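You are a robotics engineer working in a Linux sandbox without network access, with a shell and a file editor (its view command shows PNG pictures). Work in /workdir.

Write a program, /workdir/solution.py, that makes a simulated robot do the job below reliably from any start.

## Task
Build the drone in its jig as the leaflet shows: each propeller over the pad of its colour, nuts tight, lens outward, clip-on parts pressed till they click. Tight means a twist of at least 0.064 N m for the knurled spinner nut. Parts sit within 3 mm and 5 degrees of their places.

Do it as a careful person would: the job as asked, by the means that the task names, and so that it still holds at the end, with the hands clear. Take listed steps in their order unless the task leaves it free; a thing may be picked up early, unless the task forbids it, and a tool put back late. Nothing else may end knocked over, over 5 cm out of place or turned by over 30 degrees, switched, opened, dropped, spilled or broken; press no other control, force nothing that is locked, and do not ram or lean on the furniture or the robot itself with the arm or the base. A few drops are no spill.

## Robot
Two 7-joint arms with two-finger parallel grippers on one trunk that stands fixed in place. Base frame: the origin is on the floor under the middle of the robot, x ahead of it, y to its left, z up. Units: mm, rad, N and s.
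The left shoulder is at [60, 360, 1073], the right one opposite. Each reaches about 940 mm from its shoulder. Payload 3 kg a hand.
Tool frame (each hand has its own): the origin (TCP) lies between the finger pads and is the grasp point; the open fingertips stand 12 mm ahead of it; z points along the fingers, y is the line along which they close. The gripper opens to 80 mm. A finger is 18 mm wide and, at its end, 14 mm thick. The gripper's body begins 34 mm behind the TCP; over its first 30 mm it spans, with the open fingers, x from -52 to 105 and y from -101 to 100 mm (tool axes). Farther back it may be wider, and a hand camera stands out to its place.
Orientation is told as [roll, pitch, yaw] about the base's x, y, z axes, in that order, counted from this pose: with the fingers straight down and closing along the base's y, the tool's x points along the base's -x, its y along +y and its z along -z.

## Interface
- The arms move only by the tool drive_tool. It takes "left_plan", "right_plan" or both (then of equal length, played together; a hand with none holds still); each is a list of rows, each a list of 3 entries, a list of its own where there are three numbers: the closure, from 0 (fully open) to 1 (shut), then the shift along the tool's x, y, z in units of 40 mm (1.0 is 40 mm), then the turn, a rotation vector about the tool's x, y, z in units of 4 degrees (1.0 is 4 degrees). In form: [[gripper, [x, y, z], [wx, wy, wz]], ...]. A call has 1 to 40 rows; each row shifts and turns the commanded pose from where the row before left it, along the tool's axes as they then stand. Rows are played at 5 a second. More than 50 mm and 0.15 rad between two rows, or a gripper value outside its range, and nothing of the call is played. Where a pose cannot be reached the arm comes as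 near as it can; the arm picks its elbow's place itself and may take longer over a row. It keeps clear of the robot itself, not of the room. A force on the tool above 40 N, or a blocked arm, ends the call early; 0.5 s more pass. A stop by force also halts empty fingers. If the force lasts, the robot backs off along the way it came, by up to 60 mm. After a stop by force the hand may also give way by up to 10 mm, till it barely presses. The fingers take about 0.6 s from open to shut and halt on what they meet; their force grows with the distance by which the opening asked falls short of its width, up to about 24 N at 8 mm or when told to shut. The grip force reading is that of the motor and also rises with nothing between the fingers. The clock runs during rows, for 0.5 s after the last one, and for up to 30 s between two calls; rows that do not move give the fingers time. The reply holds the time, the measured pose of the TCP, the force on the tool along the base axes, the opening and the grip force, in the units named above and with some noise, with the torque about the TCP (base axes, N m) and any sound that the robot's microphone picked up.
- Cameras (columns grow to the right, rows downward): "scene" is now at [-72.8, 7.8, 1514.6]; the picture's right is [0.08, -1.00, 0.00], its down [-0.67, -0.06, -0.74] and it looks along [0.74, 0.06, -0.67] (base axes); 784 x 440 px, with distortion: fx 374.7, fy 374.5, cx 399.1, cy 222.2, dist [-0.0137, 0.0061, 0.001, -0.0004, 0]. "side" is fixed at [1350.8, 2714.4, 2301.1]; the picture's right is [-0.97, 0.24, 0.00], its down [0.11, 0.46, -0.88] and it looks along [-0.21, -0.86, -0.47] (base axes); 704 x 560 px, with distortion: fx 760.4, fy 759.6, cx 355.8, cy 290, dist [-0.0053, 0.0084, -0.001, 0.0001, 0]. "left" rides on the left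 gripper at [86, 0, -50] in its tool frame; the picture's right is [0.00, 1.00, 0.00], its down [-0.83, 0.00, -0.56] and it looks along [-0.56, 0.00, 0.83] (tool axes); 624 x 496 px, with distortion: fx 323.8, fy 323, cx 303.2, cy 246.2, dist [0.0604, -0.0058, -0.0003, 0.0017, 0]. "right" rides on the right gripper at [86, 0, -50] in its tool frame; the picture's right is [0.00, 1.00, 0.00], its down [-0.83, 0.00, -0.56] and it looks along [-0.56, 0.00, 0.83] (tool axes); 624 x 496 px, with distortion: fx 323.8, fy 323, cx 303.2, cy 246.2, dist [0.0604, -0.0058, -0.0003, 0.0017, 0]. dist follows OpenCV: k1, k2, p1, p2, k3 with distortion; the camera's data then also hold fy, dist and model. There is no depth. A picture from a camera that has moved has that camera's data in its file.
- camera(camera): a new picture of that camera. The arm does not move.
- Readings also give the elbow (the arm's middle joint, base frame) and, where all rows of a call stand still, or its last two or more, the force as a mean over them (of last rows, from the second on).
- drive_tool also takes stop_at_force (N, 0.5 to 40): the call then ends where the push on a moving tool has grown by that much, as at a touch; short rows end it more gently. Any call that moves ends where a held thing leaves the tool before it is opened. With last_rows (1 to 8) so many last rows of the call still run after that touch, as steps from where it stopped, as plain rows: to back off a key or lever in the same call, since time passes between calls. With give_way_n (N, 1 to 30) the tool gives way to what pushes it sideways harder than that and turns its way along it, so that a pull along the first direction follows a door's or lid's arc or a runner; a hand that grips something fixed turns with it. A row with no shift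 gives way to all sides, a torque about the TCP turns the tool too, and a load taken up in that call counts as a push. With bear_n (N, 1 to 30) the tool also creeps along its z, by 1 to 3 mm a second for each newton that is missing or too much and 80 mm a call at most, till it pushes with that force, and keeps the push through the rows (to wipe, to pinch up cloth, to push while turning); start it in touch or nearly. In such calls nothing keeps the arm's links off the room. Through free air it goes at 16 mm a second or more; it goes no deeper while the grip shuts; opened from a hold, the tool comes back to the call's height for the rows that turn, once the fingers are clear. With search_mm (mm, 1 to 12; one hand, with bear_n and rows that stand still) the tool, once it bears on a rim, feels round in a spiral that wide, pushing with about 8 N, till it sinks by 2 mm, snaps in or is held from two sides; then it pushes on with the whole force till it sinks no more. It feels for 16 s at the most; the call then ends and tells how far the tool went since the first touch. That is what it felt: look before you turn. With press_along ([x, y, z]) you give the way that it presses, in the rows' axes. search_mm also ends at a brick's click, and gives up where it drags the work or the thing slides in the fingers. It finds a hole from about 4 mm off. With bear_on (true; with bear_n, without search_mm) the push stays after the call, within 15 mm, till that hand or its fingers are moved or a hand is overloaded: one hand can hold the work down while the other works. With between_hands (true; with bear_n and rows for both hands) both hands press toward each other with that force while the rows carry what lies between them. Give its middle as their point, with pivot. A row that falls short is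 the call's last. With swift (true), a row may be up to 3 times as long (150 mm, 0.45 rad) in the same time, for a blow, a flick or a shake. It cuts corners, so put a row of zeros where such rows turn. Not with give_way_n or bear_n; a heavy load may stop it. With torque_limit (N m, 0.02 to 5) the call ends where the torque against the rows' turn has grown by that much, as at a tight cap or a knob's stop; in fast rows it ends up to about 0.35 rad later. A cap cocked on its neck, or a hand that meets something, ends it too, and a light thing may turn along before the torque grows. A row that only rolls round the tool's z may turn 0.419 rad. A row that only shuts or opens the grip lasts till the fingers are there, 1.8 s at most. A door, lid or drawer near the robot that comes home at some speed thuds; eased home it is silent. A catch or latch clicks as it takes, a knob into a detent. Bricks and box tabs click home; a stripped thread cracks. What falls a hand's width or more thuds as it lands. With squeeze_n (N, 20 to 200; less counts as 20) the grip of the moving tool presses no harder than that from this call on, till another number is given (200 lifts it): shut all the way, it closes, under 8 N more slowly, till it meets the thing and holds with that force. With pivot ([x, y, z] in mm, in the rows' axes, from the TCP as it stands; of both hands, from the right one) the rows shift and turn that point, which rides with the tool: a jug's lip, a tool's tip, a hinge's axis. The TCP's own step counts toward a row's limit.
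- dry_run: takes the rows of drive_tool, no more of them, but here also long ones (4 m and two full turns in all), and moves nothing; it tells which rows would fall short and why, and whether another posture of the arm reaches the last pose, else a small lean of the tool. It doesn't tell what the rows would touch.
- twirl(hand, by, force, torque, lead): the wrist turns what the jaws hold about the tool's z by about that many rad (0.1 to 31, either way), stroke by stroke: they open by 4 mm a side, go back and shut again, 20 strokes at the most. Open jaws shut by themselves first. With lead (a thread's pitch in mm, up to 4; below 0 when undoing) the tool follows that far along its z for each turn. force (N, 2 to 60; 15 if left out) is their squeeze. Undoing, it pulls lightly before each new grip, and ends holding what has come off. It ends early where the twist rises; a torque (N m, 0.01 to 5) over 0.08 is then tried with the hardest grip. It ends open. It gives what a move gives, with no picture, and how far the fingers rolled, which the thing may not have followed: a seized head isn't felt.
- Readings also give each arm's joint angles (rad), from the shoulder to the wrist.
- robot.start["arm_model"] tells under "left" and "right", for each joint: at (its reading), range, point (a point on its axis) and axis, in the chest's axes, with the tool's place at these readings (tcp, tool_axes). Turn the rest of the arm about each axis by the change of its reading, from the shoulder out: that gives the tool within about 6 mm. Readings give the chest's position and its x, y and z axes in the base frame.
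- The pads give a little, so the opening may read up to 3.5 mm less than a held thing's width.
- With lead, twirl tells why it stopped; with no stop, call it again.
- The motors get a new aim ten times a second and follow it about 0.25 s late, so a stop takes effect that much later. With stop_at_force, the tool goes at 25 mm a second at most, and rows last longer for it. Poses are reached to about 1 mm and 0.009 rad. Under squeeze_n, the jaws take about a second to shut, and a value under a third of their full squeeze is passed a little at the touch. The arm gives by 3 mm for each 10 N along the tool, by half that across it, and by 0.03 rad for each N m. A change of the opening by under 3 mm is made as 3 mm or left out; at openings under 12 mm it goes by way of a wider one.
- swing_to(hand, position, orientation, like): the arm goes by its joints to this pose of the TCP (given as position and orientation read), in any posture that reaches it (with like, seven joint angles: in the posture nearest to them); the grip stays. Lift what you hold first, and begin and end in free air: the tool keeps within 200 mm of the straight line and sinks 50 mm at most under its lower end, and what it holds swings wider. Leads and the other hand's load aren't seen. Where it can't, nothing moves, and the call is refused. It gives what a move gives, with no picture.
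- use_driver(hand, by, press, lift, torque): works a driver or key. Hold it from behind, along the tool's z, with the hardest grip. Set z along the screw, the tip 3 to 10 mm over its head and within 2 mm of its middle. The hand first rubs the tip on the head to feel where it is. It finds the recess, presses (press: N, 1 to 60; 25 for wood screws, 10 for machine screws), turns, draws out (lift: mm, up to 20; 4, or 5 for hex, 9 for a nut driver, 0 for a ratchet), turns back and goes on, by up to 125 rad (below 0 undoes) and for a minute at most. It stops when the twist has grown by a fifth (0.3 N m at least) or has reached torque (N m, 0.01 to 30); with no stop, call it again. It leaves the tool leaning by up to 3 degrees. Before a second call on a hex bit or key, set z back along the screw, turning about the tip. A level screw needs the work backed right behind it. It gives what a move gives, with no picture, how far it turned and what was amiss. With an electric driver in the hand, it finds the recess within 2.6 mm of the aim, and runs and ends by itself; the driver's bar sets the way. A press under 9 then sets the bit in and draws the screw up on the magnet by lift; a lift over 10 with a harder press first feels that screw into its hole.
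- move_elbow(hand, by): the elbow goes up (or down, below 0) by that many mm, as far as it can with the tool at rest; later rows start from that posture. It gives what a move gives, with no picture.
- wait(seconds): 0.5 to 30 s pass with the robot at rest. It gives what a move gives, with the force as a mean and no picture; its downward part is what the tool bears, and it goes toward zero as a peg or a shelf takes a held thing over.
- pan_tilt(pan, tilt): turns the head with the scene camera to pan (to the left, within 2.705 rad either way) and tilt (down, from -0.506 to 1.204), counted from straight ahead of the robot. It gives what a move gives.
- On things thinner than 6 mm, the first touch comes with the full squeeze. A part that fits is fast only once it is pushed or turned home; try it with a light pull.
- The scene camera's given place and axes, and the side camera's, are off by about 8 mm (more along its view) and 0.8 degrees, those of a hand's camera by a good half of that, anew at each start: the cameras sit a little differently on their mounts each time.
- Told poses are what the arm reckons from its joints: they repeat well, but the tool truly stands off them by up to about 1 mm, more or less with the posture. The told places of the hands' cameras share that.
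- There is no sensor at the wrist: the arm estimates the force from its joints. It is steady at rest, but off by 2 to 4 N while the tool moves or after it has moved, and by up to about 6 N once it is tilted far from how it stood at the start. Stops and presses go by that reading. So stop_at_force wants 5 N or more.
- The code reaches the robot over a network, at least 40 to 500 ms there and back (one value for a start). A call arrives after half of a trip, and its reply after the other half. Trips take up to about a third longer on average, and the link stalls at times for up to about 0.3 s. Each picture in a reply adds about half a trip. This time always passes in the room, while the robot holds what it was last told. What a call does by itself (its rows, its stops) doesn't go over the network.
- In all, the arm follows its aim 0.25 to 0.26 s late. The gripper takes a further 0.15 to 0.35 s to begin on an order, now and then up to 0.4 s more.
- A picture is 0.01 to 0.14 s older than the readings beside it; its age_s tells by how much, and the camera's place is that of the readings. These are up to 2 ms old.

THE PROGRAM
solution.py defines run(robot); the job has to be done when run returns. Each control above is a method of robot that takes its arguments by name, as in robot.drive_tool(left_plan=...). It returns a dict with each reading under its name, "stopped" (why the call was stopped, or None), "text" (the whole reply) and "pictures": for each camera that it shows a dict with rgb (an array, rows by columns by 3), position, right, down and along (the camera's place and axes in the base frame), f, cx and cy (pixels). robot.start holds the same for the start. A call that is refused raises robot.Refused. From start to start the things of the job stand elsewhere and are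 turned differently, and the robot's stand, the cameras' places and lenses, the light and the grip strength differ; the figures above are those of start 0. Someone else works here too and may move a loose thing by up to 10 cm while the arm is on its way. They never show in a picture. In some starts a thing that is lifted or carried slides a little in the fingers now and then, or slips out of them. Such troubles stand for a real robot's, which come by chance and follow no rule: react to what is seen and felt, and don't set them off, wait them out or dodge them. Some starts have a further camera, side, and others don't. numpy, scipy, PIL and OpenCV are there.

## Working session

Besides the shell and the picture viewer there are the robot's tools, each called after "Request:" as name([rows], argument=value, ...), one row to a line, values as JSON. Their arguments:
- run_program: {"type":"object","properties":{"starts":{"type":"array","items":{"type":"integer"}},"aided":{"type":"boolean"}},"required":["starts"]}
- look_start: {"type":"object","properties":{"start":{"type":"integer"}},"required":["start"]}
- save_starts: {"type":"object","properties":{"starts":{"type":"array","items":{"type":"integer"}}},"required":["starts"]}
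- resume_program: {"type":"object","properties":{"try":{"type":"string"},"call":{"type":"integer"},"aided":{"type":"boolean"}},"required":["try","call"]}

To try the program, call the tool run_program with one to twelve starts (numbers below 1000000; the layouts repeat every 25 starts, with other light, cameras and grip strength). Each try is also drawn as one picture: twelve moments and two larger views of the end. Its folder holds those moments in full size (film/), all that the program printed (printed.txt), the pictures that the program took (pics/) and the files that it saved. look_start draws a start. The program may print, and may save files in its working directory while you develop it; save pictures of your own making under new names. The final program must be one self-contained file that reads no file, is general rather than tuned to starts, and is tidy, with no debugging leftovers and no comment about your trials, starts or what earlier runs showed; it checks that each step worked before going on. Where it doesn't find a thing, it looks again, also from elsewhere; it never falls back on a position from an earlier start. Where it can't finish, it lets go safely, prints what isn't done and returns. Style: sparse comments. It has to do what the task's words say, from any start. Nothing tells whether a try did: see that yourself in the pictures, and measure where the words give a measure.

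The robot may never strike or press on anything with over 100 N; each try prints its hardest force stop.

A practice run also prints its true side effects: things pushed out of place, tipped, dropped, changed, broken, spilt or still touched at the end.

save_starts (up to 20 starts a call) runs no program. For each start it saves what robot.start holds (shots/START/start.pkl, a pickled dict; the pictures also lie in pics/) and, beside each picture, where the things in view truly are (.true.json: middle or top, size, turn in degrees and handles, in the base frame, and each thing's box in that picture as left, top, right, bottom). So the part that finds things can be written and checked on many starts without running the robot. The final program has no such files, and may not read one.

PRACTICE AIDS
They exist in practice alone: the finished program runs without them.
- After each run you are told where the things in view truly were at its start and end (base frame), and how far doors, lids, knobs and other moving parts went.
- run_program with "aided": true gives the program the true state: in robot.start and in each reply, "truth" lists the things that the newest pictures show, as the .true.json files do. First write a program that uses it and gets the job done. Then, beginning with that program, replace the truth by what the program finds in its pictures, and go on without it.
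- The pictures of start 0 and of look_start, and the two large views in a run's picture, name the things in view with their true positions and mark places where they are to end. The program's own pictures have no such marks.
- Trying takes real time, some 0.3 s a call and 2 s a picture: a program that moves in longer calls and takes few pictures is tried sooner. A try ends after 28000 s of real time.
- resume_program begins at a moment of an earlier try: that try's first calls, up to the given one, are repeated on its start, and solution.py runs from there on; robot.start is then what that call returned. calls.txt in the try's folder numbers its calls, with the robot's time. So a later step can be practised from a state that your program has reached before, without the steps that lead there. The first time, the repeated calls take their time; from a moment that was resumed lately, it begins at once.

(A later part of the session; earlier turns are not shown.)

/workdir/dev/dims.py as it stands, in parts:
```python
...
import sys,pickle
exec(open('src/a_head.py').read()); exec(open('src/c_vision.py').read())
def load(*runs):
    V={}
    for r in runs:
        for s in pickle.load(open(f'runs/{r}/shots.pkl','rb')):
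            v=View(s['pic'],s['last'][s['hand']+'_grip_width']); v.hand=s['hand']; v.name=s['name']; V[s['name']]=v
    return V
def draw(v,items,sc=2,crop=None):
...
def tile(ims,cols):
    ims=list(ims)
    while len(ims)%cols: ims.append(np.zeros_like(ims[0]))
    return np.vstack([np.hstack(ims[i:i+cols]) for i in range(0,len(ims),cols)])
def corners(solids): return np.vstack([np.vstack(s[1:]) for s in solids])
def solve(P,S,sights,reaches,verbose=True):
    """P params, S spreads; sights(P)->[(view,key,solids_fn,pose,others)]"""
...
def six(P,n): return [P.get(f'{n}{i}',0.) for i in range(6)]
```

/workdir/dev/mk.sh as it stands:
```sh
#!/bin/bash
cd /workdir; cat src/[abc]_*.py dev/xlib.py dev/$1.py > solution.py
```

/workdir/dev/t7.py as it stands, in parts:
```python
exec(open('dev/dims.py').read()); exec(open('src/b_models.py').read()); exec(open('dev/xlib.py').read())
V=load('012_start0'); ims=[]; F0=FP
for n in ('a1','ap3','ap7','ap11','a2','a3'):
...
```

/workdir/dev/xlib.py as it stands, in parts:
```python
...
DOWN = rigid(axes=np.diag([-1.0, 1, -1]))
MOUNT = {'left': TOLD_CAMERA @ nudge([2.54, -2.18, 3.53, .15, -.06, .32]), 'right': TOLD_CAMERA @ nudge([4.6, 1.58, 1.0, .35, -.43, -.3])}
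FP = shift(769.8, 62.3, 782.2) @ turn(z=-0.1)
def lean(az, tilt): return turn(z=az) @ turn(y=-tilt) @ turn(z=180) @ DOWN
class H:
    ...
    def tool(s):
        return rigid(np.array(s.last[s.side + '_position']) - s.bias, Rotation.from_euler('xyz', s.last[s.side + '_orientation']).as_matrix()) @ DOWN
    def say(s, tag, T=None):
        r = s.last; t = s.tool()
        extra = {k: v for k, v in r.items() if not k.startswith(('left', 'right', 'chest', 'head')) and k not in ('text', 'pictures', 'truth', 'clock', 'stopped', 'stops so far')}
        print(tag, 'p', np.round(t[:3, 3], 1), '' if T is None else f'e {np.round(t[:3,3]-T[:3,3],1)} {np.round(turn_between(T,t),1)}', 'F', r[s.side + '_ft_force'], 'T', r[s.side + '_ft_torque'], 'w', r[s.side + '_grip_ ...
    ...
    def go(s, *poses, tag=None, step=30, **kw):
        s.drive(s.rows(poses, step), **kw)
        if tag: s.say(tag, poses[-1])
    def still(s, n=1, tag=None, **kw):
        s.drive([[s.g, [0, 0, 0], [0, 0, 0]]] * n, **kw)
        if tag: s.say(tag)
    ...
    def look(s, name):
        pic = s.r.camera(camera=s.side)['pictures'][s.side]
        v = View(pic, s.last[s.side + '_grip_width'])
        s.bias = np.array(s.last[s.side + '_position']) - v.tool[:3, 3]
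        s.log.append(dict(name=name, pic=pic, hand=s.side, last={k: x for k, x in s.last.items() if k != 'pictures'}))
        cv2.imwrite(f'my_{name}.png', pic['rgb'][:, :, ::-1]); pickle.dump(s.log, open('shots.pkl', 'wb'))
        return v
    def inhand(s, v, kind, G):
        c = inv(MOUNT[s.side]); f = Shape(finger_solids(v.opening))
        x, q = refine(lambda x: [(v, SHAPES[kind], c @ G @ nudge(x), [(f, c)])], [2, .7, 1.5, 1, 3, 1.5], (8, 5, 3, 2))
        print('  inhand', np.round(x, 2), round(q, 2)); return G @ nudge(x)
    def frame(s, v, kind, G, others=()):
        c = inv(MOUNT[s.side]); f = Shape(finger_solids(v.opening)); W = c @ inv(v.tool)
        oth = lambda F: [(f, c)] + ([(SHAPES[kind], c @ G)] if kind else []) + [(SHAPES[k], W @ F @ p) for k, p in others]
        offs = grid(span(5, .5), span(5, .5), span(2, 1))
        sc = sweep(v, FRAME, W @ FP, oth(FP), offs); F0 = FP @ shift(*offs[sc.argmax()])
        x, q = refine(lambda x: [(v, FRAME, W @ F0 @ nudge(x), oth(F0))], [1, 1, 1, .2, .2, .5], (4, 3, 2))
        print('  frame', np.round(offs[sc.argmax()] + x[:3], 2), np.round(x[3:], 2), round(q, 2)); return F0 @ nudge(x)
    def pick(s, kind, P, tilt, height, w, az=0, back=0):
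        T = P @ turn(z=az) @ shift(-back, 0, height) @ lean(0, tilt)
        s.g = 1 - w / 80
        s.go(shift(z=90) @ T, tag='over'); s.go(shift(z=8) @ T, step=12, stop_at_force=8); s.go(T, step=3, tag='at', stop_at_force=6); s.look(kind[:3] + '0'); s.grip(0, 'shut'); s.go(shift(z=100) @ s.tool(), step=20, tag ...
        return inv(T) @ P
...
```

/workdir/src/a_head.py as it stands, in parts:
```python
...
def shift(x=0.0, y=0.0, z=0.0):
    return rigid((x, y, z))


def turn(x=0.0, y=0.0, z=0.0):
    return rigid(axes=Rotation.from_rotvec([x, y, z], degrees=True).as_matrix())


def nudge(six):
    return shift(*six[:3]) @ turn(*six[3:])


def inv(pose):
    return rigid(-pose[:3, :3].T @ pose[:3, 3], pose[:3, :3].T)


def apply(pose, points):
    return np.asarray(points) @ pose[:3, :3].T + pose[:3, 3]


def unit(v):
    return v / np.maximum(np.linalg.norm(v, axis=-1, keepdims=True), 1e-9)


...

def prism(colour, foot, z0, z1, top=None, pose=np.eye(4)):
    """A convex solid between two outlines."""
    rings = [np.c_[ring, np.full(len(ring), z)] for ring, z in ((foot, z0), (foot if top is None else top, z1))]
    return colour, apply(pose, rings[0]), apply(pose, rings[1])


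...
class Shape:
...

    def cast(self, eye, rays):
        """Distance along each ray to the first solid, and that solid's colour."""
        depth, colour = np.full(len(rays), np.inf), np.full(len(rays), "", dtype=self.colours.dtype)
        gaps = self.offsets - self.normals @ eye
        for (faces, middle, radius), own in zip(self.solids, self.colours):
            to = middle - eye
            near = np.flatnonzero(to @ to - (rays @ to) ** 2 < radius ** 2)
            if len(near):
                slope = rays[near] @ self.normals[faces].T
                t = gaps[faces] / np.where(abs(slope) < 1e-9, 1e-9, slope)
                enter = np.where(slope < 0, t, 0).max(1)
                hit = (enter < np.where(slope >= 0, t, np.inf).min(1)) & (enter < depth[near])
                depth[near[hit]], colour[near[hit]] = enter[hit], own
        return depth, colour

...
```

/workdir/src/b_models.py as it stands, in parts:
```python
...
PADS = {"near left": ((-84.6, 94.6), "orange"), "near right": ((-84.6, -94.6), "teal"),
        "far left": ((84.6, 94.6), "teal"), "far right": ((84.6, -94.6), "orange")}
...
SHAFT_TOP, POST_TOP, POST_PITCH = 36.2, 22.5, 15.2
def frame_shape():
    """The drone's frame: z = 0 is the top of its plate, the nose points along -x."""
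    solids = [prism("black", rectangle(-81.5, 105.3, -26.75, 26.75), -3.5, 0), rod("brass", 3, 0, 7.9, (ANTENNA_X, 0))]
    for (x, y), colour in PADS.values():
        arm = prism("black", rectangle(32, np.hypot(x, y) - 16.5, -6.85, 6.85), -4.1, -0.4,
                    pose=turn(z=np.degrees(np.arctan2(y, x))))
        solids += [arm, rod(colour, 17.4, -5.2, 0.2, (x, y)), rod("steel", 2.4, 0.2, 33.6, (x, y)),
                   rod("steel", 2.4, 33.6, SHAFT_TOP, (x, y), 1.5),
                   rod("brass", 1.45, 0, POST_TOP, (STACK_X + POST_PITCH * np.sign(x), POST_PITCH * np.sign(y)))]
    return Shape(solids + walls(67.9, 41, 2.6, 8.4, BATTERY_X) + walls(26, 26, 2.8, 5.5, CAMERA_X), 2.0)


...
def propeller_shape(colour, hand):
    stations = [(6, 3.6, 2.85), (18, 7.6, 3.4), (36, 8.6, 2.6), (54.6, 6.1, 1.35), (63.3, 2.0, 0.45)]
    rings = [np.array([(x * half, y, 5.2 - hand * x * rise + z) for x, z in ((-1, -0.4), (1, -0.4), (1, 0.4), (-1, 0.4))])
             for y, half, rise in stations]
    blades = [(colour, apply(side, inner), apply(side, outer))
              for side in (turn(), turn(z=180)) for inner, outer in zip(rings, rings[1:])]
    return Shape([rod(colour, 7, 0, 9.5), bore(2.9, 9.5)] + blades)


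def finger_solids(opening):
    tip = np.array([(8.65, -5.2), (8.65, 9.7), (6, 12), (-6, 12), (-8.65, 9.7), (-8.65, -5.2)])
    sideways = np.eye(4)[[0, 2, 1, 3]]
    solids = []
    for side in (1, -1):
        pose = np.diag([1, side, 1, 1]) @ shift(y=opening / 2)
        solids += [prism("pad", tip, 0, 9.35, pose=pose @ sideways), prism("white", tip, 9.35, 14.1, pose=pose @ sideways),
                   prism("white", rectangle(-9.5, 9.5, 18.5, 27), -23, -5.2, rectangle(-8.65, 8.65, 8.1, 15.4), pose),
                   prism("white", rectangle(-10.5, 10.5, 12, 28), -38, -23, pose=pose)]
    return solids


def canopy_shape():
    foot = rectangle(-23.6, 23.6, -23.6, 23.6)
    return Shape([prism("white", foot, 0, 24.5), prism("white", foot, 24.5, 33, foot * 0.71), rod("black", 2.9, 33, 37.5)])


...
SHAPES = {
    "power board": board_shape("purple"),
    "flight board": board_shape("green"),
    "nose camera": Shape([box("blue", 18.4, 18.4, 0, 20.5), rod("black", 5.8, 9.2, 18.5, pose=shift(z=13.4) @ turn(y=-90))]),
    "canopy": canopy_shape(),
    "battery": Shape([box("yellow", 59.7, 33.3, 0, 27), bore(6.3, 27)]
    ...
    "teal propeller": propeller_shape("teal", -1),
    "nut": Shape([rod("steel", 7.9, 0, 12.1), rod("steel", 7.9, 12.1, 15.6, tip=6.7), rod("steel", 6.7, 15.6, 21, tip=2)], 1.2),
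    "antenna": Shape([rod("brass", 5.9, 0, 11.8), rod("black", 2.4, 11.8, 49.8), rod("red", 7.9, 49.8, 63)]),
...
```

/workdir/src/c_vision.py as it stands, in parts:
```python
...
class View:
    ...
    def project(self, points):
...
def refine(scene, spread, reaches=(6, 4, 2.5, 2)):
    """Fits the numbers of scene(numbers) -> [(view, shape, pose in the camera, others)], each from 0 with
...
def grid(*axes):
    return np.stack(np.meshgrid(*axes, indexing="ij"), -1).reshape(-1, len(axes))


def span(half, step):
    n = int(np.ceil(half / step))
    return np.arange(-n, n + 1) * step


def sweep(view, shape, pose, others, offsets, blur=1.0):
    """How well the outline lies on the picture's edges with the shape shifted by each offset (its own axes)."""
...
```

View /workdir/v/a.png

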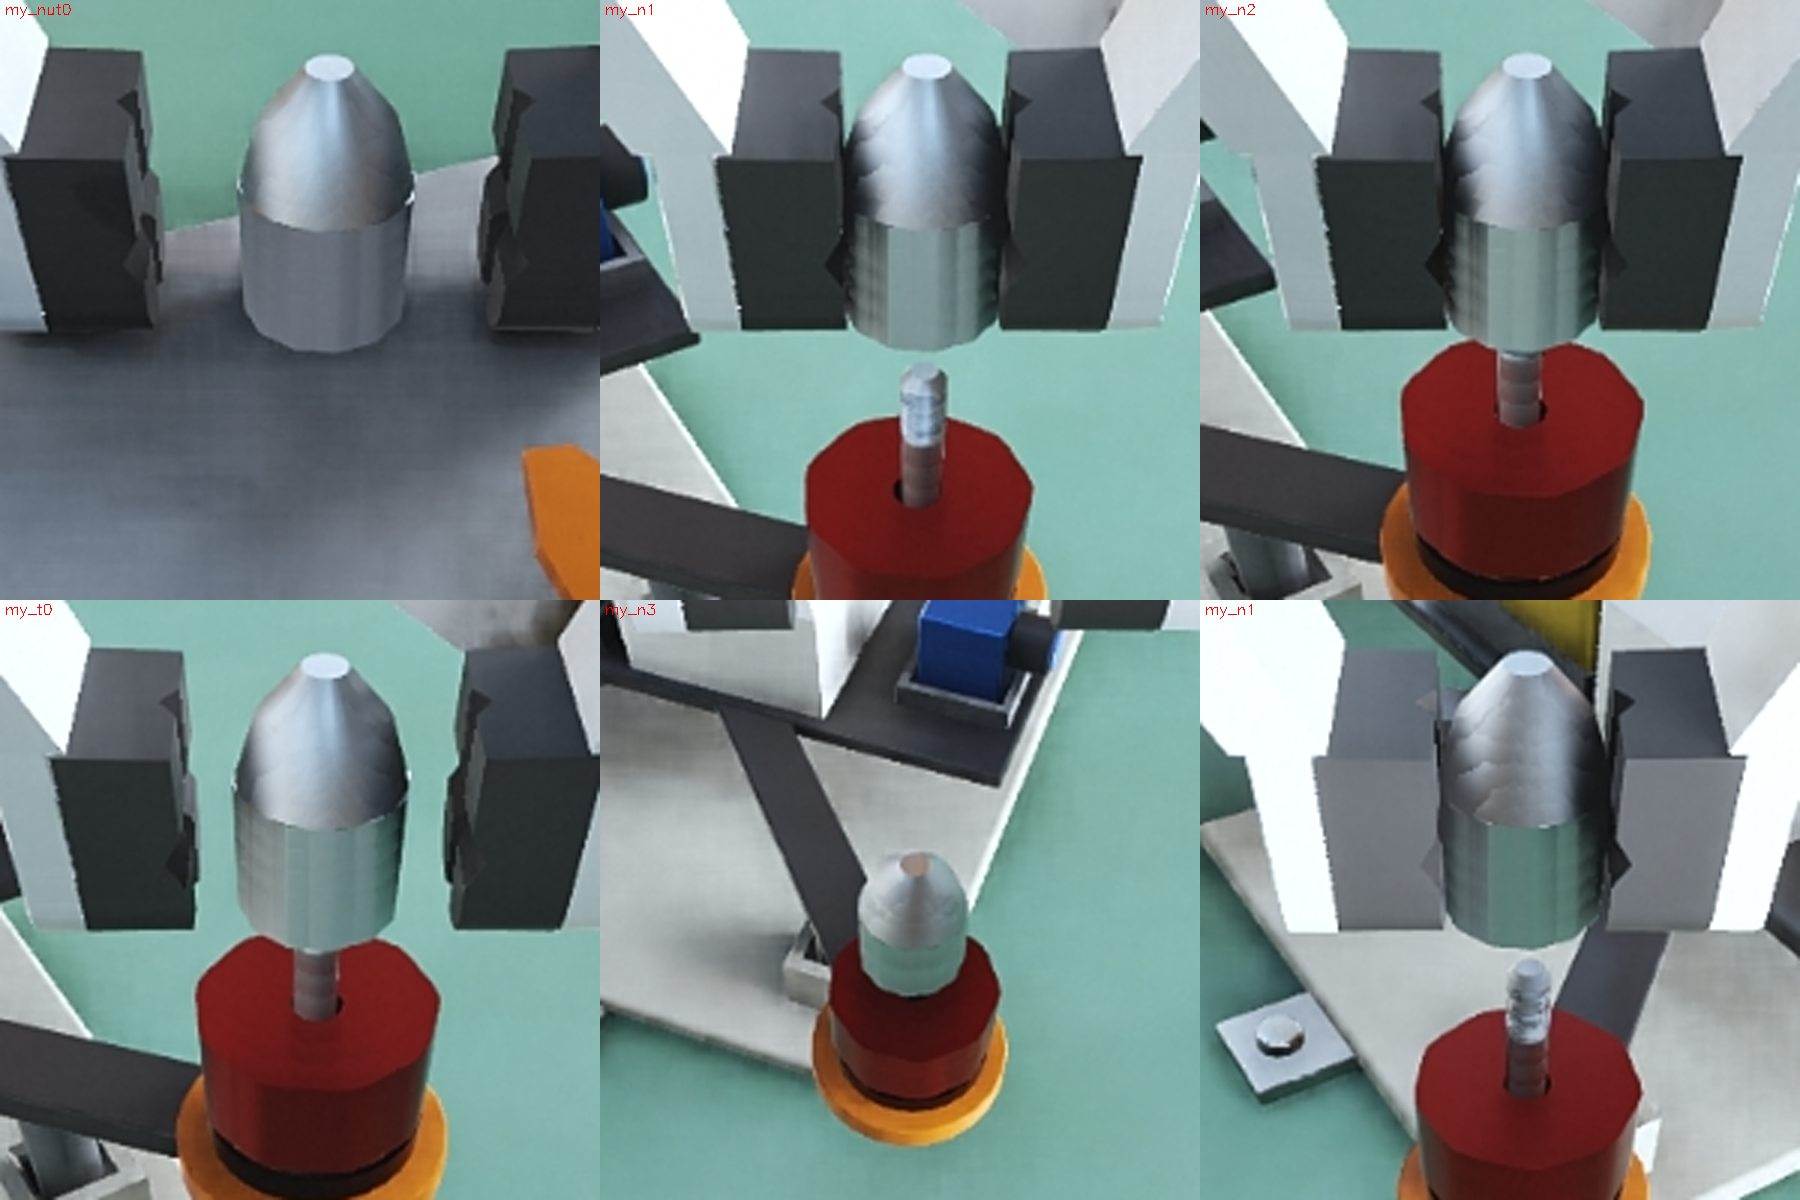

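```bash
cd /workdir; python3 - <<'EOF'
s=open('src/a_head.py').read()
old=s[s.index('def prism('):s.index('    def cast(self')]
new='''def loft(colour, outlines, heights, pose=np.eye(4)):
    """A convex solid through outlines at these heights."""
    return colour, [apply(pose, np.c_[ring, np.full(len(ring), z)]) for ring, z in zip(outlines, heights)]


def prism(colour, outline, z0, z1, pose=np.eye(4)):
    return loft(colour, [outline, outline], [z0, z1], pose)


def rectangle(x0, x1, y0, y1):
    return np.array([[x0, y0], [x1, y0], [x1, y1], [x0, y1]], float)


def box(colour, length, width, z0, z1, at=(0, 0), pose=np.eye(4)):
    return prism(colour, rectangle(-length / 2, length / 2, -width / 2, width / 2) + at, z0, z1, pose)


def turned(colour, profile, at=(0, 0), pose=np.eye(4)):
    """A round solid from its (radius, height) pairs."""
    radii, heights = np.transpose(profile)
    angles = np.linspace(0, 2 * np.pi, 20 if radii.max() > 4 else 12, endpoint=False)
    return loft(colour, [r * np.c_[np.cos(angles), np.sin(angles)] + at for r in radii], heights, pose)


def rod(colour, radius, z0, z1, at=(0, 0), pose=np.eye(4)):
    return turned(colour, [(radius, z0), (radius, z1)], at, pose)


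class Shape:
    """Convex solids, with points along their edges and on their faces."""

    def __init__(self, solids, spacing=1.5):
        self.colours = np.array([colour for colour, _ in solids])
        self.corners = np.vstack([np.vstack(rings) for _, rings in solids])
        normals, offsets, edges, spots, self.solids = [], [], [], [], []
        first = 0
        for index, (_, rings) in enumerate(solids):
            n, bands, base = len(rings[0]), len(rings) - 1, len(normals)
            middle = np.vstack(rings).mean(0)
            sides = [np.array([a[i - 1], a[i], b[i], b[i - 1]]) for a, b in zip(rings, rings[1:]) for i in range(n)]
            for face in sides + [rings[0], rings[-1]]:
                centre = face.mean(0)
                area = np.cross(face - centre, np.roll(face, -1, 0) - centre).sum(0)
                normal = unit(area) * np.sign(area @ (centre - middle))
                spots += [(*p, len(normals), index, np.linalg.norm(area) / len(face)) for p in (face + centre) / 2]
                normals.append(normal)
                offsets.append(normal @ centre)
            for k in range(bands + 1):
                for i in range(n):
                    corner, side = first + k * n, base + k * n
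                    below = side - n + i if k else base + bands * n
                    above = side + i if k < bands else base + bands * n + 1
                    edges.append((corner + (i - 1) % n, corner + i, below, above, index))
                    if k < bands:
                        edges.append((corner + i, corner + n + i, side + i, side + (i + 1) % n, index))
            radius = np.linalg.norm(np.vstack(rings) - middle, axis=1).max()
            self.solids.append((slice(base, len(normals)), middle, radius))
            first += (bands + 1) * n
        self.normals, self.offsets, self.spots = np.array(normals), np.array(offsets), np.array(spots)
        edges = np.array(edges)
        length = np.linalg.norm(self.corners[edges[:, 1]] - self.corners[edges[:, 0]], axis=1)
        counts = np.maximum(np.round(length / spacing), length > 0.5).astype(int)
        self.edges = np.repeat(edges, counts, axis=0)
        self.along = np.concatenate([(np.arange(n) + 0.5) / max(n, 1) for n in counts])[:, None]
        start, end = self.corners[self.edges[:, 0]], self.corners[self.edges[:, 1]]
        self.points, self.tangents = start + self.along * (end - start), unit(end - start)

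'''
s=s.replace(old,new); open('src/a_head.py','w').write(s)
s=open('src/b_models.py').read()
s=s.replace('''rod("steel", 2.4, 0.2, 33.6, (x, y)),
                   rod("steel", 2.4, 33.6, SHAFT_TOP, (x, y), 1.5),
''','''turned("steel", [(2.4, 0.2), (2.4, 33.6), (1.5, SHAFT_TOP)], (x, y)),
''').replace('''        arm = prism("black", rectangle(32, np.hypot(x, y) - 16.5, -6.85, 6.85), -4.1, -0.4,
                    pose=turn(z=np.degrees(np.arctan2(y, x))))''','''        arm = prism("black", rectangle(32, np.hypot(x, y) - 16.5, -6.85, 6.85), -4.1, -0.4,
                    turn(z=np.degrees(np.arctan2(y, x))))''')
s=s.replace('(colour, apply(side, inner), apply(side, outer))','(colour, [apply(side, inner), apply(side, outer)])')
s=s.replace('''prism("pad", tip, 0, 9.35, pose=pose @ sideways), prism("white", tip, 9.35, 14.1, pose=pose @ sideways),
                   prism("white", rectangle(-9.5, 9.5, 18.5, 27), -23, -5.2, rectangle(-8.65, 8.65, 8.1, 15.4), pose),
                   prism("white", rectangle(-10.5, 10.5, 12, 28), -38, -23, pose=pose)]''','''prism("pad", tip, 0, 9.35, pose @ sideways), prism("white", tip, 9.35, 14.1, pose @ sideways),
                   loft("white", [rectangle(-9.5, 9.5, 18.5, 27), rectangle(-8.65, 8.65, 8.1, 15.4)], [-23, -5.2], pose),
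                   prism("white", rectangle(-10.5, 10.5, 12, 28), -38, -23, pose)]''')
s=s.replace('''[prism("white", foot, 0, 24.5), prism("white", foot, 24.5, 33, foot * 0.71), rod("black", 2.9, 33, 37.5)]''','''[loft("white", [foot, foot, 0.71 * foot], [0, 24.5, 33]), rod("black", 2.9, 33, 37.5)]''')
s=s.replace('''Shape([rod("steel", 7.9, 0, 12.1), rod("steel", 7.9, 12.1, 15.6, tip=6.7), rod("steel", 6.7, 15.6, 21, tip=2)], 1.2)''','''Shape([rod("steel", 7.9, 0, 12.1), turned("steel", [(7.7, 12.1), (7, 15), (5, 18), (2, 21)])], 1.2)''')
open('src/b_models.py','w').write(s)
s=open('dev/dims.py').read()
s=s.replace("np.vstack(s[1:])","np.vstack(s[1])").replace("exec(open('src/a_head.py').read()); ","exec(open('src/a_head.py').read()); exec(open('src/b_models.py').read()); ")
s=s.replace("V[s['name']]=v","V[s['name']]=v; V[r[:3]+s['name']]=v")
open('dev/dims.py','w').write(s)
EOF
cat > dev/fit_nut.py <<'EOF'
exec(open('dev/dims.py').read()); src=open('dev/xlib.py').read(); exec(src[:src.index('class H')])
V=load('011_start0','013_start0','012_start0')
c=inv(MOUNT['left'])
def nut(P): return [rod('steel',P['r'],0,P['h0']),turned('steel',[(P['r0'],P['h0']),(P['r1'],15),(P['r2'],18),(P['r3'],P['h'])])]
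names=['011nut0','011n1','011t0','011t3','011t6','013nut0','013n1']
P=dict(r=7.9,h0=12,r0=7.6,r1=6.8,r2=4.8,r3=2,h=21)
S={k:1 for k in P}; S['h']=.1
for n in names:
    for i in range(3): P[f'{n}{i}']=0.;S[f'{n}{i}']=1.5
def sg(P): return [(V[n],0,nut,c@nudge(six(P,n))@inv(shift(z=15)@lean(0,0)),lambda n=n:[(Shape(finger_solids(V[n].opening)),c)]) for n in names]
solve(P,S,sg,(10,6,4,3,2))
sh=Shape(nut(P),1.2)
ims=[draw(s[0],[(sh,s[3],s[4]())],3,(s[0].project(apply(s[3],np.array([0,0,10.]))),70)) for s in sg(P)]
cv2.imwrite('v/a.png',tile(ims,4))
EOF
python3 dev/fit_nut.py; cat runs/012_start0/printed.txt | tail -40 | cut -c1-220
```

```text
n 555 inl 0.905 med 0.265
r=7.82(0.09), h0=12.08(0.14), r0=7.73(0.14), r1=6.83(0.17), r2=5.11(0.23), r3=2.10(0.26), h=21.01(0.09), 011nut00=-0.82(0.74), 011nut01=-0.13(0.12), 011nut02=-1.37(0.45), 011n10=-0.92(0.78), 011n11=0.06(0.21), 011n12=-1.38(0.48), 011t00=-0.94(0.79), 011t01=0.34(0.12), 011t02=-1.44(0.46), 011t30=0.34(0.78), 011t31=0.23(0.13), 011t32=0.39(0.51), 011t60=0.32(0.76), 011t61=0.07(0.12), 011t62=0.36(0.49), 013nut00=-0.96(0.74), 013nut01=0.02(0.11), 013nut02=-1.45(0.44), 013n10=-0.88(0.78), 013n11=0.06(0.16), 013n12=-1.65(0.46)
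up p [ 767.8 -264.5  862.9] e [-0.6  0.3  0. ] [-0.1 -0.1  0. ] F [-0.2, -0.7, -1.1] T [0.12, -0.16, -0.33] w 25.2 24.4 q7 -2.784  
hover p [753.7  63.2 844.1] e [-0.2  0.9  0.9] [ 0.3 -0.4 -0.3] F [-0.5, 1.3, 1.3] T [-0.08, 0.13, -0.31] w 25.2 24.3 q7 -2.854  
  inhand [-0.49 -0.1   0.13  0.01  0.1   0.01] 0.67
  frame [ 0.06  0.67 -0.36] [ 0.04  0.08 -0.08] 0.79
aim p [754.3  63.2 837.6] e [-0.1 -0.1 -0.1] [-0.  -0.1 -0.1] F [-1.4, 1.7, 0.1] T [-0.17, 0.06, -0.36] w 25.2 24.1 q7 -2.84  
down p [754.3  62.9 830.9] e [-0.1 -0.4  1.2] [0.3 0.2 0.6] F [-0.7, 0.3, 2.1] T [-0.05, -0.2, -0.34] w 25.2 23.7 q7 -2.831  
  press p [754.4  63.1 830.8] e [-0.  -0.2  1.1] [0.2 0.3 0.6] F [-1.3, 0.3, 4.9] T [-0.05, -0.17, -0.33] w 25.2 24.4 q7 -2.833  
  press p [754.8  63.5 830.8] e [0.4 0.2 1.1] [0.2 0.3 0.6] F [-1.9, -0.5, 7.7] T [-0.05, -0.15, -0.35] w 25.2 23.8 q7 -2.833  
  press p [754.9  63.5 830.8] e [0.5 0.2 1.1] [0.2 0.3 0.6] F [-4.5, -1.9, 11.4] T [-0.08, -0.14, -0.36] w 25.2 24.2 q7 -2.833  
  press p [754.9  63.5 830.7] e [0.5 0.2 1. ] [0.3 0.6 0.6] F [-1.9, -0.1, 13.2] T [0.03, -0.14, -0.34] w 25.2 24.2 q7 -2.831  
  press p [754.9  63.4 831.2] e [0.6 0.1 1.5] [0.3 0.6 0.6] F [-3.2, -1.3, 16.4] T [0.04, -0.11, -0.36] w 25.2 23.7 q7 -2.829  
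  press p [755.   63.4 831. ] e [0.7 0.1 1.3] [0.3 0.6 0.6] F [-4.9, -2.0, 19.4] T [0.02, -0.13, -0.35] w 25.2 23.6 q7 -2.829  
  press p [755.2  63.6 830. ] e [0.9 0.3 0.3] [0.3 0.7 0.6] F [-4.6, -1.5, 20.0] T [-0.12, -0.19, -0.39] w 25.4 23.7 q7 -2.829  {'heard': 'snap'}
open p [754.5  63.4 828.6]  F [0.4, 0.8, -0.8] T [-0.14, -0.03, -0.25] w 44.3 0.3 q7 -2.827  
  frame [-0.28  0.45 -0.05] [ 0.01  0.04 -0.07] 0.81
over p [ 887.3 -258.   901.8] e [ 0.  -0.7 -0.4] [ 0.3 -0.   0. ] F [-3.1, 0.3, -1.3] T [0.16, -0.06, -0.52] w 34.3 0.0 q7 -2.426  
at p [ 887.6 -256.5  812.4] e [0.3 0.8 0.2] [-0.1 -0.  -0. ] F [-3.4, -0.1, 0.9] T [0.28, 0.07, -0.55] w 34.3 0.0 q7 -2.306  
shut p [ 887.3 -256.3  812.4]  F [-3.2, 0.1, 1.0] T [0.28, 0.06, -0.54] w 15.0 23.6 q7 -2.306  
up p [ 886.9 -256.4  912.5] e [-0.4 -0.1  0.1] [ 0.1 -0.  -0. ] F [-3.5, 0.0, -1.4] T [-0.01, -0.19, -0.64] w 15.0 24.7 q7 -2.412  
hover p [866.2  62.1 862.4] e [-0.3 -0.1  1.2] [ 0.2 -0.   0.2] F [-3.4, 1.5, -0.6] T [0.05, -0.26, -0.63] w 15.0 23.9 q7 -2.775  
  inhand [-0.07 -0.33  0.06 -0.37 -0.3  -0.  ] 0.59
  frame [-0.03  0.52  0.44] [-0.05  0.03 -0.18] 0.91
aim p [867.   63.2 856.9] e [0.1 0.7 0.3] [ 0.1  0.3 -0.2] F [-5.2, 1.7, -0.5] T [0.1, -0.37, -0.69] w 15.0 24.0 q7 -2.798  
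down p [867.5  61.8 847.8] e [ 0.6 -0.7  1.2] [-0.1 -0.1  0.4] F [-3.5, 0.7, 4.3] T [-0.09, 0.07, -0.64] w 15.0 24.1 q7 -2.815  
  press p [867.8  61.8 847.5] e [ 0.9 -0.7  0.9] [-0.1 -0.1  0.4] F [-4.1, 0.5, 6.8] T [0.05, 0.33, -0.61] w 15.0 23.7 q7 -2.826  
  press p [867.7  61.7 847.5] e [ 0.8 -0.8  0.9] [-0.1  0.2  0.4] F [-2.2, 1.0, 8.3] T [0.14, 0.19, -0.55] w 15.0 23.9 q7 -2.819  
  press p [868.3  61.4 847.1] e [ 1.4 -1.1  0.5] [-0.1  0.2  0.5] F [-1.9, 0.9, 10.1] T [0.13, 0.15, -0.57] w 15.0 24.1 q7 -2.827  
  press p [869.   61.6 845.7] e [ 2.1 -0.9 -0.9] [-0.1  0.5  0.3] F [-2.3, 1.1, 11.2] T [0.3, -0.04, -0.51] w 15.0 23.9 q7 -2.843  
  press p [868.4  61.9 844.1] e [ 1.5 -0.6 -2.4] [-0.3  0.7  0.3] F [-1.0, 1.0, 11.4] T [0.36, -0.13, -0.5] w 15.0 23.8 q7 -2.848  
  press p [868.9  61.8 843.7] e [ 2.  -0.7 -2.8] [-0.2  0.6  0.4] F [-2.2, 1.1, 12.8] T [0.43, -0.11, -0.56] w 15.0 23.3 q7 -2.876  
  press p [869.2  61.8 843.4] e [ 2.3 -0.7 -3.1] [-0.2  0.7  0.4] F [-1.9, 1.5, 15.2] T [0.34, -0.17, -0.62] w 15.0 24.3 q7 -2.876  
  press p [869.3  62.  843.2] e [ 2.4 -0.5 -3.3] [-0.3  0.7  0.3] F [-2.4, -0.4, 18.7] T [0.17, -0.15, -0.57] w 15.0 23.9 q7 -2.916  
  press p [869.5  61.7 842.8] e [ 2.6 -0.8 -3.7] [-0.2  0.7  0.4] F [-2.9, 1.2, 19.5] T [0.2, -0.13, -0.62] w 15.0 23.8 q7 -2.927  
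  press p [869.8  61.9 842.6] e [ 2.9 -0.6 -3.9] [-0.1  0.9  0.3] F [-2.2, -0.1, 20.9] T [0.1, 0.08, -0.41] w 15.0 23.8 q7 -3.011  
  press p [869.7  62.  842.4] e [ 2.8 -0.5 -4.1] [-0.1  1.4  0.2] F [-0.4, -0.7, 23.3] T [0.1, -0.17, -0.53] w 15.0 24.2 q7 -3.056  
  press p [869.9  62.3 841.7] e [ 3.  -0.2 -4.8] [-0.3  1.3  0.3] F [-2.6, -1.3, 25.8] T [-0.17, -0.21, -0.63] w 15.0 23.7 q7 -3.077  
  press p [869.2  62.2 842.1] e [ 2.3 -0.3 -4.4] [-0.2  1.4  0.2] F [-0.5, -1.0, 26.2] T [0.04, -0.22, -0.54] w 15.0 24.6 q7 -3.082  
  press p [868.5  62.  841.1] e [ 1.6 -0.5 -5.4] [-0.2  1.4  0.2] F [0.5, -0.9, 27.5] T [0.22, -0.36, -0.39] w 15.1 23.9 q7 -3.084  
open p [869.   62.7 845.2]  F [-3.7, 0.3, 0.9] T [0.03, -0.08, -0.63] w 34.1 0.1 q7 -3.082  
  frame [0.03 0.38 0.46] [-0.03 -0.01 -0.12] 0.77
```

View /workdir/v/a.png

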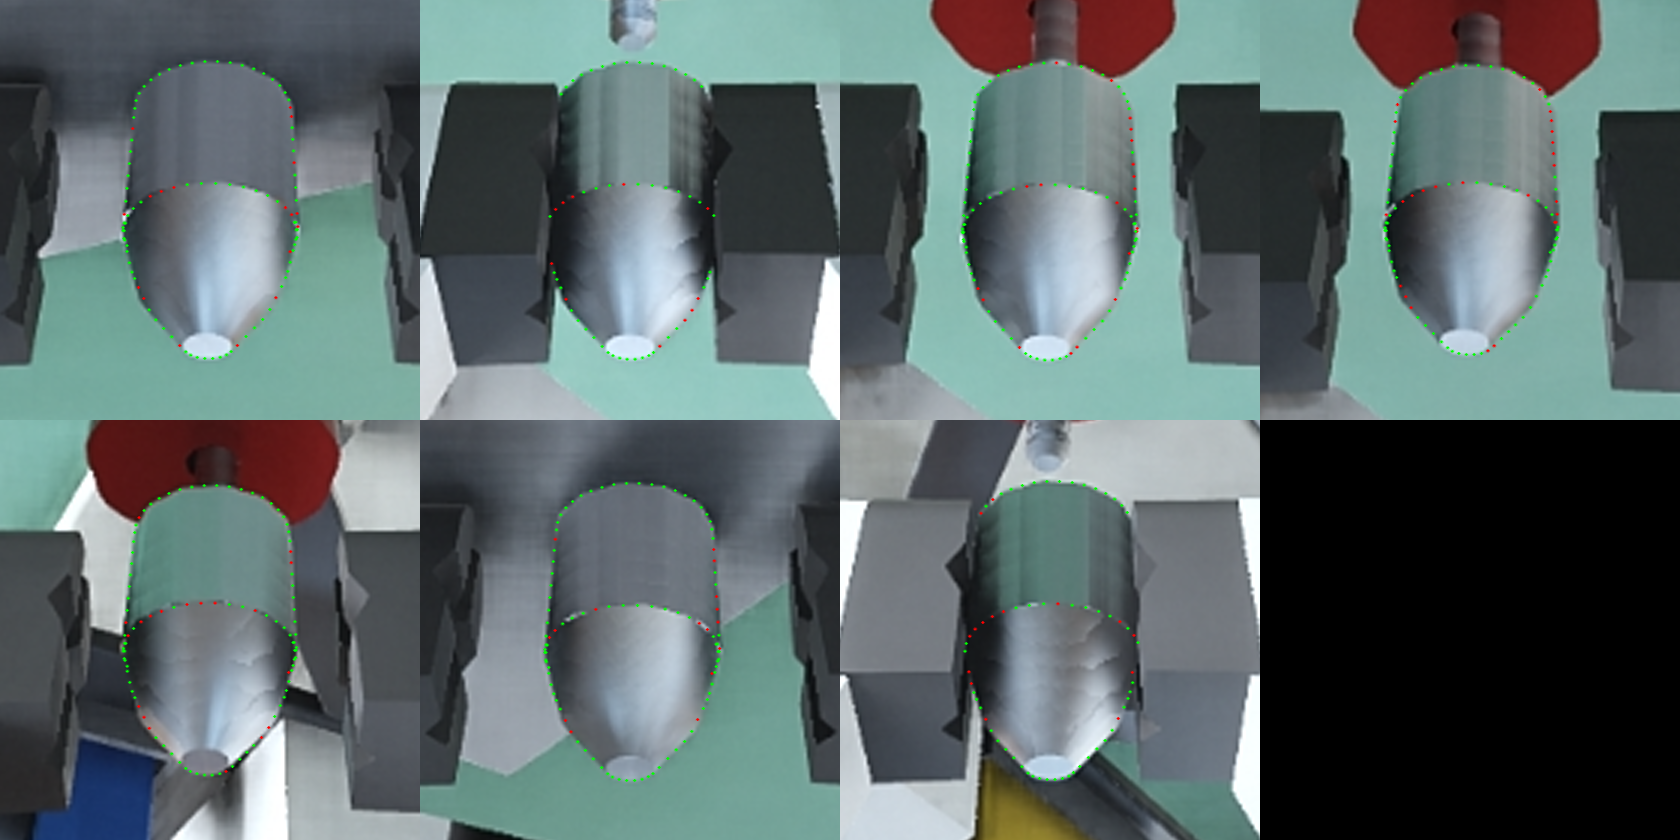

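```bash
cd /workdir; python3 - <<'EOF'
s=open('src/b_models.py').read()
s=s.replace('rod("steel", 7.9, 0, 12.1), turned("steel", [(7.7, 12.1), (7, 15), (5, 18), (2, 21)])','rod("steel", 7.85, 0, 12.1), turned("steel", [(7.75, 12.1), (6.85, 15), (5.1, 18), (2.1, 21)])')
open('src/b_models.py','w').write(s)
s=open('dev/xlib.py').read()
s=s.replace("""        x, q = refine(lambda x: [(v, SHAPES[kind], c @ G @ nudge(x), [(f, c)])], [2, .7, 1.5, 1, 3, 1.5], (8, 5, 3, 2))
        print('  inhand', np.round(x, 2), round(q, 2)); return G @ nudge(x)""","""        offs = grid(span(4, .4), span(4, .4), [0]); o = offs[sweep(v, SHAPES[kind], c @ G, [(f, c)], offs).argmax()]; G = G @ shift(*o)
        x, q = refine(lambda x: [(v, SHAPES[kind], c @ G @ nudge(x), [(f, c)])], [2, 2, .5, 1, 1, 1.5], (4, 3, 2))
        print('  inhand', o, np.round(x, 2), round(q, 2)); return G @ nudge(x)""")
open('dev/xlib.py','w').write(s)
EOF
cat > dev/ex12.py <<'EOF'
def run(robot):
    log = []; R = H(robot, 'right', log); L = H(robot, 'left', log)
    R.go(shift(560, -420, 950) @ lean(0, 0) @ turn(z=180)); L.last = R.last
    L.still(); L.look('s')
    A = shift(600, 250, 930)
    L.go(A @ turn(z=-90) @ DOWN, A @ lean(20, 0), tag='flip')
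    pad = lambda n, z=0.2: shift(*PADS[n][0], z)
    G = L.pick('nut', shift(612.8, 294, 748.2) @ turn(z=30), 0, 15, 32)
    seat = pad('near left', 28.5) @ turn(z=250)
    L.go(shift(685, 157, 900) @ lean(140, 0))
    L.go(shift(z=60) @ FP @ seat @ inv(G)); L.go(shift(z=15) @ FP @ seat @ inv(G), step=15, tag='hover'); L.still()
    v = L.look('n1'); G = L.inhand(v, 'nut', G); F = L.frame(v, 'nut', G)
    T = F @ seat @ inv(G)
    L.go(shift(z=10) @ T, tag='aim'); L.go(shift(z=3) @ T, step=2); L.say('down', T); L.look('n2')
    g = 1 - 24 / 80; zero = [[0, 0, 0], [0, 0, 0]]
    def rd(tag):
        r = L.last; print(tag, r['clock'], 'z', round(L.tool()[2, 3] - T[2, 3], 1), 'F', r['left_ft_force'], r.get('left_mean force'), 'T', r['left_ft_torque'], 'w', r['left_grip_width'], r['left_grasp_force'], 'q7', r['left_joint angles'][6], r['stopped'], r.get('heard'))
    for i in range(12):
        L.last = robot.drive_tool(left_plan=[[1, [0, 0, 0.053 / 40], [0, 0, 5.99]]] * 10); rd(f'{i} turned')
        if i == 0: print(L.last['text'])
        L.last = robot.drive_tool(left_plan=[[1] + zero] * 3); rd('   still')
        L.last = robot.drive_tool(left_plan=[[g] + zero] * 3); rd('   open ')
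        if i % 3 == 2: L.look(f'k{i}')
        L.last = robot.drive_tool(left_plan=[[g, [0, 0, 0], [0, 0, -5.99]]] * 10 + [[1] + zero]); rd('   back ')
    L.last = robot.twirl(hand='left', by=1.0, force=20, torque=0.075); rd('twirl'); print(L.last.get('fingers rolled'))
    L.g = g; L.go(shift(z=60) @ L.tool()); L.look('n3')
EOF
dev/mk.sh ex12
```

```text
(no output)
```

Request:
run_program(starts=[0], aided=true)

```text
start 0: the program ran to its end; ended at 152 s after 73 calls; force stops 0; side effects: none; picture: runs/014_start0/film.png
truly, at the start (base frame, mm): motor middle [672.0, -139.0, 757.0], turned -83.0 degrees; propeller middle [626.0, 395.0, 760.0], turned -98.0 degrees; motor middle [680.0, -204.0, 757.0], turned -83.0 degrees; propeller middle [696.0, 386.0, 760.0], turned -98.0 degrees; motor middle [737.0, -132.0, 757.0], turned -83.0 degrees; propeller middle [765.0, 376.0, 760.0], turned -98.0 degrees; motor middle [745.0, -196.0, 757.0], turned -83.0 degrees; propeller middle [834.0, 367.0, 760.0], turned -98.0 degrees; power board middle [811.0, -123.0, 752.0], turned -83.0 degrees; flight board middle [820.0, -197.0, 752.0], turned -83.0 degrees; knurled spinner nut middle [613.0, 294.0, 758.0], turned -98.0 degrees; knurled spinner nut middle [682.0, 285.0, 758.0], turned -98.0 degrees; knurled spinner nut middle [751.0, 275.0, 758.0], turned -98.0 degrees; knurled spinner nut middle [821.0, 266.0, 758.0], turned -98.0 degrees; nose camera middle [689.0, -273.0, 758.0], turned -83.0 degrees; canopy middle [896.0, -116.0, 767.0], turned -83.0 degrees
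truly, at the end (base frame, mm): motor middle [672.0, -139.0, 757.0], turned -83.0 degrees; propeller middle [626.0, 395.0, 760.0], turned -98.0 degrees; motor middle [680.0, -204.0, 757.0], turned -83.0 degrees; propeller middle [696.0, 386.0, 760.0], turned -98.0 degrees; motor middle [737.0, -132.0, 757.0], turned -83.0 degrees; propeller middle [765.0, 376.0, 760.0], turned -98.0 degrees; motor middle [745.0, -196.0, 757.0], turned -83.0 degrees; propeller middle [834.0, 367.0, 760.0], turned -98.0 degrees; power board middle [811.0, -123.0, 752.0], turned -83.0 degrees; flight board middle [820.0, -197.0, 752.0], turned -83.0 degrees; knurled spinner nut middle [684.0, 157.0, 821.0], turned 127.0 degrees; knurled spinner nut middle [682.0, 285.0, 758.0], turned -98.0 degrees; knurled spinner nut middle [751.0, 275.0, 758.0], turned -98.0 degrees; knurled spinner nut middle [821.0, 266.0, 758.0], turned -98.0 degrees; nose camera middle [689.0, -273.0, 758.0], turned -83.0 degrees; canopy middle [896.0, -116.0, 767.0], turned -83.0 degrees
0.74, -1.6, -1.11] T [0.03, -0.08, 0.03] w 24.6 0.2 q7 -2.375 None None
   back  93.5 z -3.5 F [1.4, -0.6, -0.7] None T [-0.13, -0.03, 0.02] w 15.3 23.9 q7 1.358 None None
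7 turned 96.1 z -3.4 F [3.0, 2.0, -0.1] None T [-0.05, -0.11, 0.06] w 15.3 24.3 q7 -2.365 None None
   still 97.3 z -3.4 F [2.6, 2.6, -0.1] [2.63, 2.56, -0.17] T [-0.07, -0.1, 0.07] w 15.3 23.8 q7 -2.363 None None
   open  99.7 z -3.0 F [-0.8, -0.8, -0.3] [-0.91, -0.55, -0.43] T [-0.05, -0.06, 0.04] w 24.3 0.0 q7 -2.37 None None
   back  103.1 z -4.5 F [-0.2, -1.1, 0.8] None T [0.04, -0.02, -0.08] w 15.2 24.1 q7 1.361 None None
8 turned 105.7 z -4.4 F [0.2, 2.1, 1.3] None T [0.09, -0.1, 0.02] w 15.2 24.1 q7 -2.354 None None
   still 106.8 z -4.4 F [0.3, 2.4, 1.1] [0.36, 2.52, 1.06] T [0.08, -0.09, 0.02] w 15.2 23.9 q7 -2.354 None None
   open  108.6 z -5.4 F [-0.5, -0.5, -0.1] [-0.17, 0.9, 0.34] T [0.01, 0.01, -0.02] w 24.2 0.0 q7 -2.351 None None
   back  112.4 z -5.3 F [1.3, 0.0, 1.6] None T [-0.01, 0.06, 0.06] w 14.6 23.9 q7 1.353 None None
9 turned 115.0 z -6.3 F [-2.2, 0.7, 1.2] None T [-0.01, 0.0, 0.05] w 14.6 24.1 q7 -2.349 None None
   still 116.2 z -6.3 F [-2.2, 1.2, 1.1] [-2.26, 1.33, 1.04] T [-0.04, 0.0, 0.06] w 14.6 23.7 q7 -2.349 None None
   open  117.8 z -6.4 F [-0.2, -0.7, -0.8] [-0.69, -0.2, -0.49] T [-0.05, 0.03, 0.03] w 24.6 0.1 q7 -2.349 None None
   back  121.4 z -6.4 F [0.5, -1.1, -0.1] None T [-0.12, -0.14, 0.07] w 15.3 23.9 q7 1.361 None None
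10 turned 124.0 z -6.6 F [-5.8, 0.7, 1.7] None T [-0.07, -0.25, 0.08] w 15.0 23.8 q7 -2.349 None None
   still 125.2 z -6.7 F [-6.6, 1.8, 2.1] [-6.19, 1.35, 1.72] T [-0.04, -0.24, 0.08] w 15.0 24.1 q7 -2.351 None None
   open  127.2 z -6.8 F [-1.3, -1.5, -0.7] [-1.43, -1.38, -0.73] T [-0.03, -0.21, -0.07] w 24.1 0.0 q7 -2.353 None None
   back  130.8 z -7.5 F [-0.5, -0.8, -0.3] None T [-0.12, -0.09, -0.1] w 15.3 24.2 q7 1.36 None None
11 turned 133.3 z -7.6 F [-6.1, 1.4, 3.2] None T [-0.05, -0.03, 0.17] w 15.2 23.7 q7 -2.347 None None
   still 134.5 z -7.6 F [-5.9, 2.1, 2.8] [-5.98, 2.0, 2.83] T [-0.08, 0.01, 0.12] w 15.2 24.2 q7 -2.349 None None
   open  136.3 z -7.6 F [0.1, -1.2, -0.4] [-0.19, -1.03, -0.41] T [-0.09, 0.05, 0.05] w 24.2 0.0 q7 -2.351 None None
   back  140.1 z -8.3 F [-0.2, -0.8, 0.1] None T [-0.01, -0.03, 0.06] w 15.9 24.3 q7 1.367 None None
twirl 151.1 z -8.2 F [-0.6, -0.2, 0.0] [-0.65, -0.23, -0.03] T [-0.11, -0.07, -0.09] w 25.6 0.1 q7 1.356 the twist at the wrist rose to the torque asked for None
0.017
```

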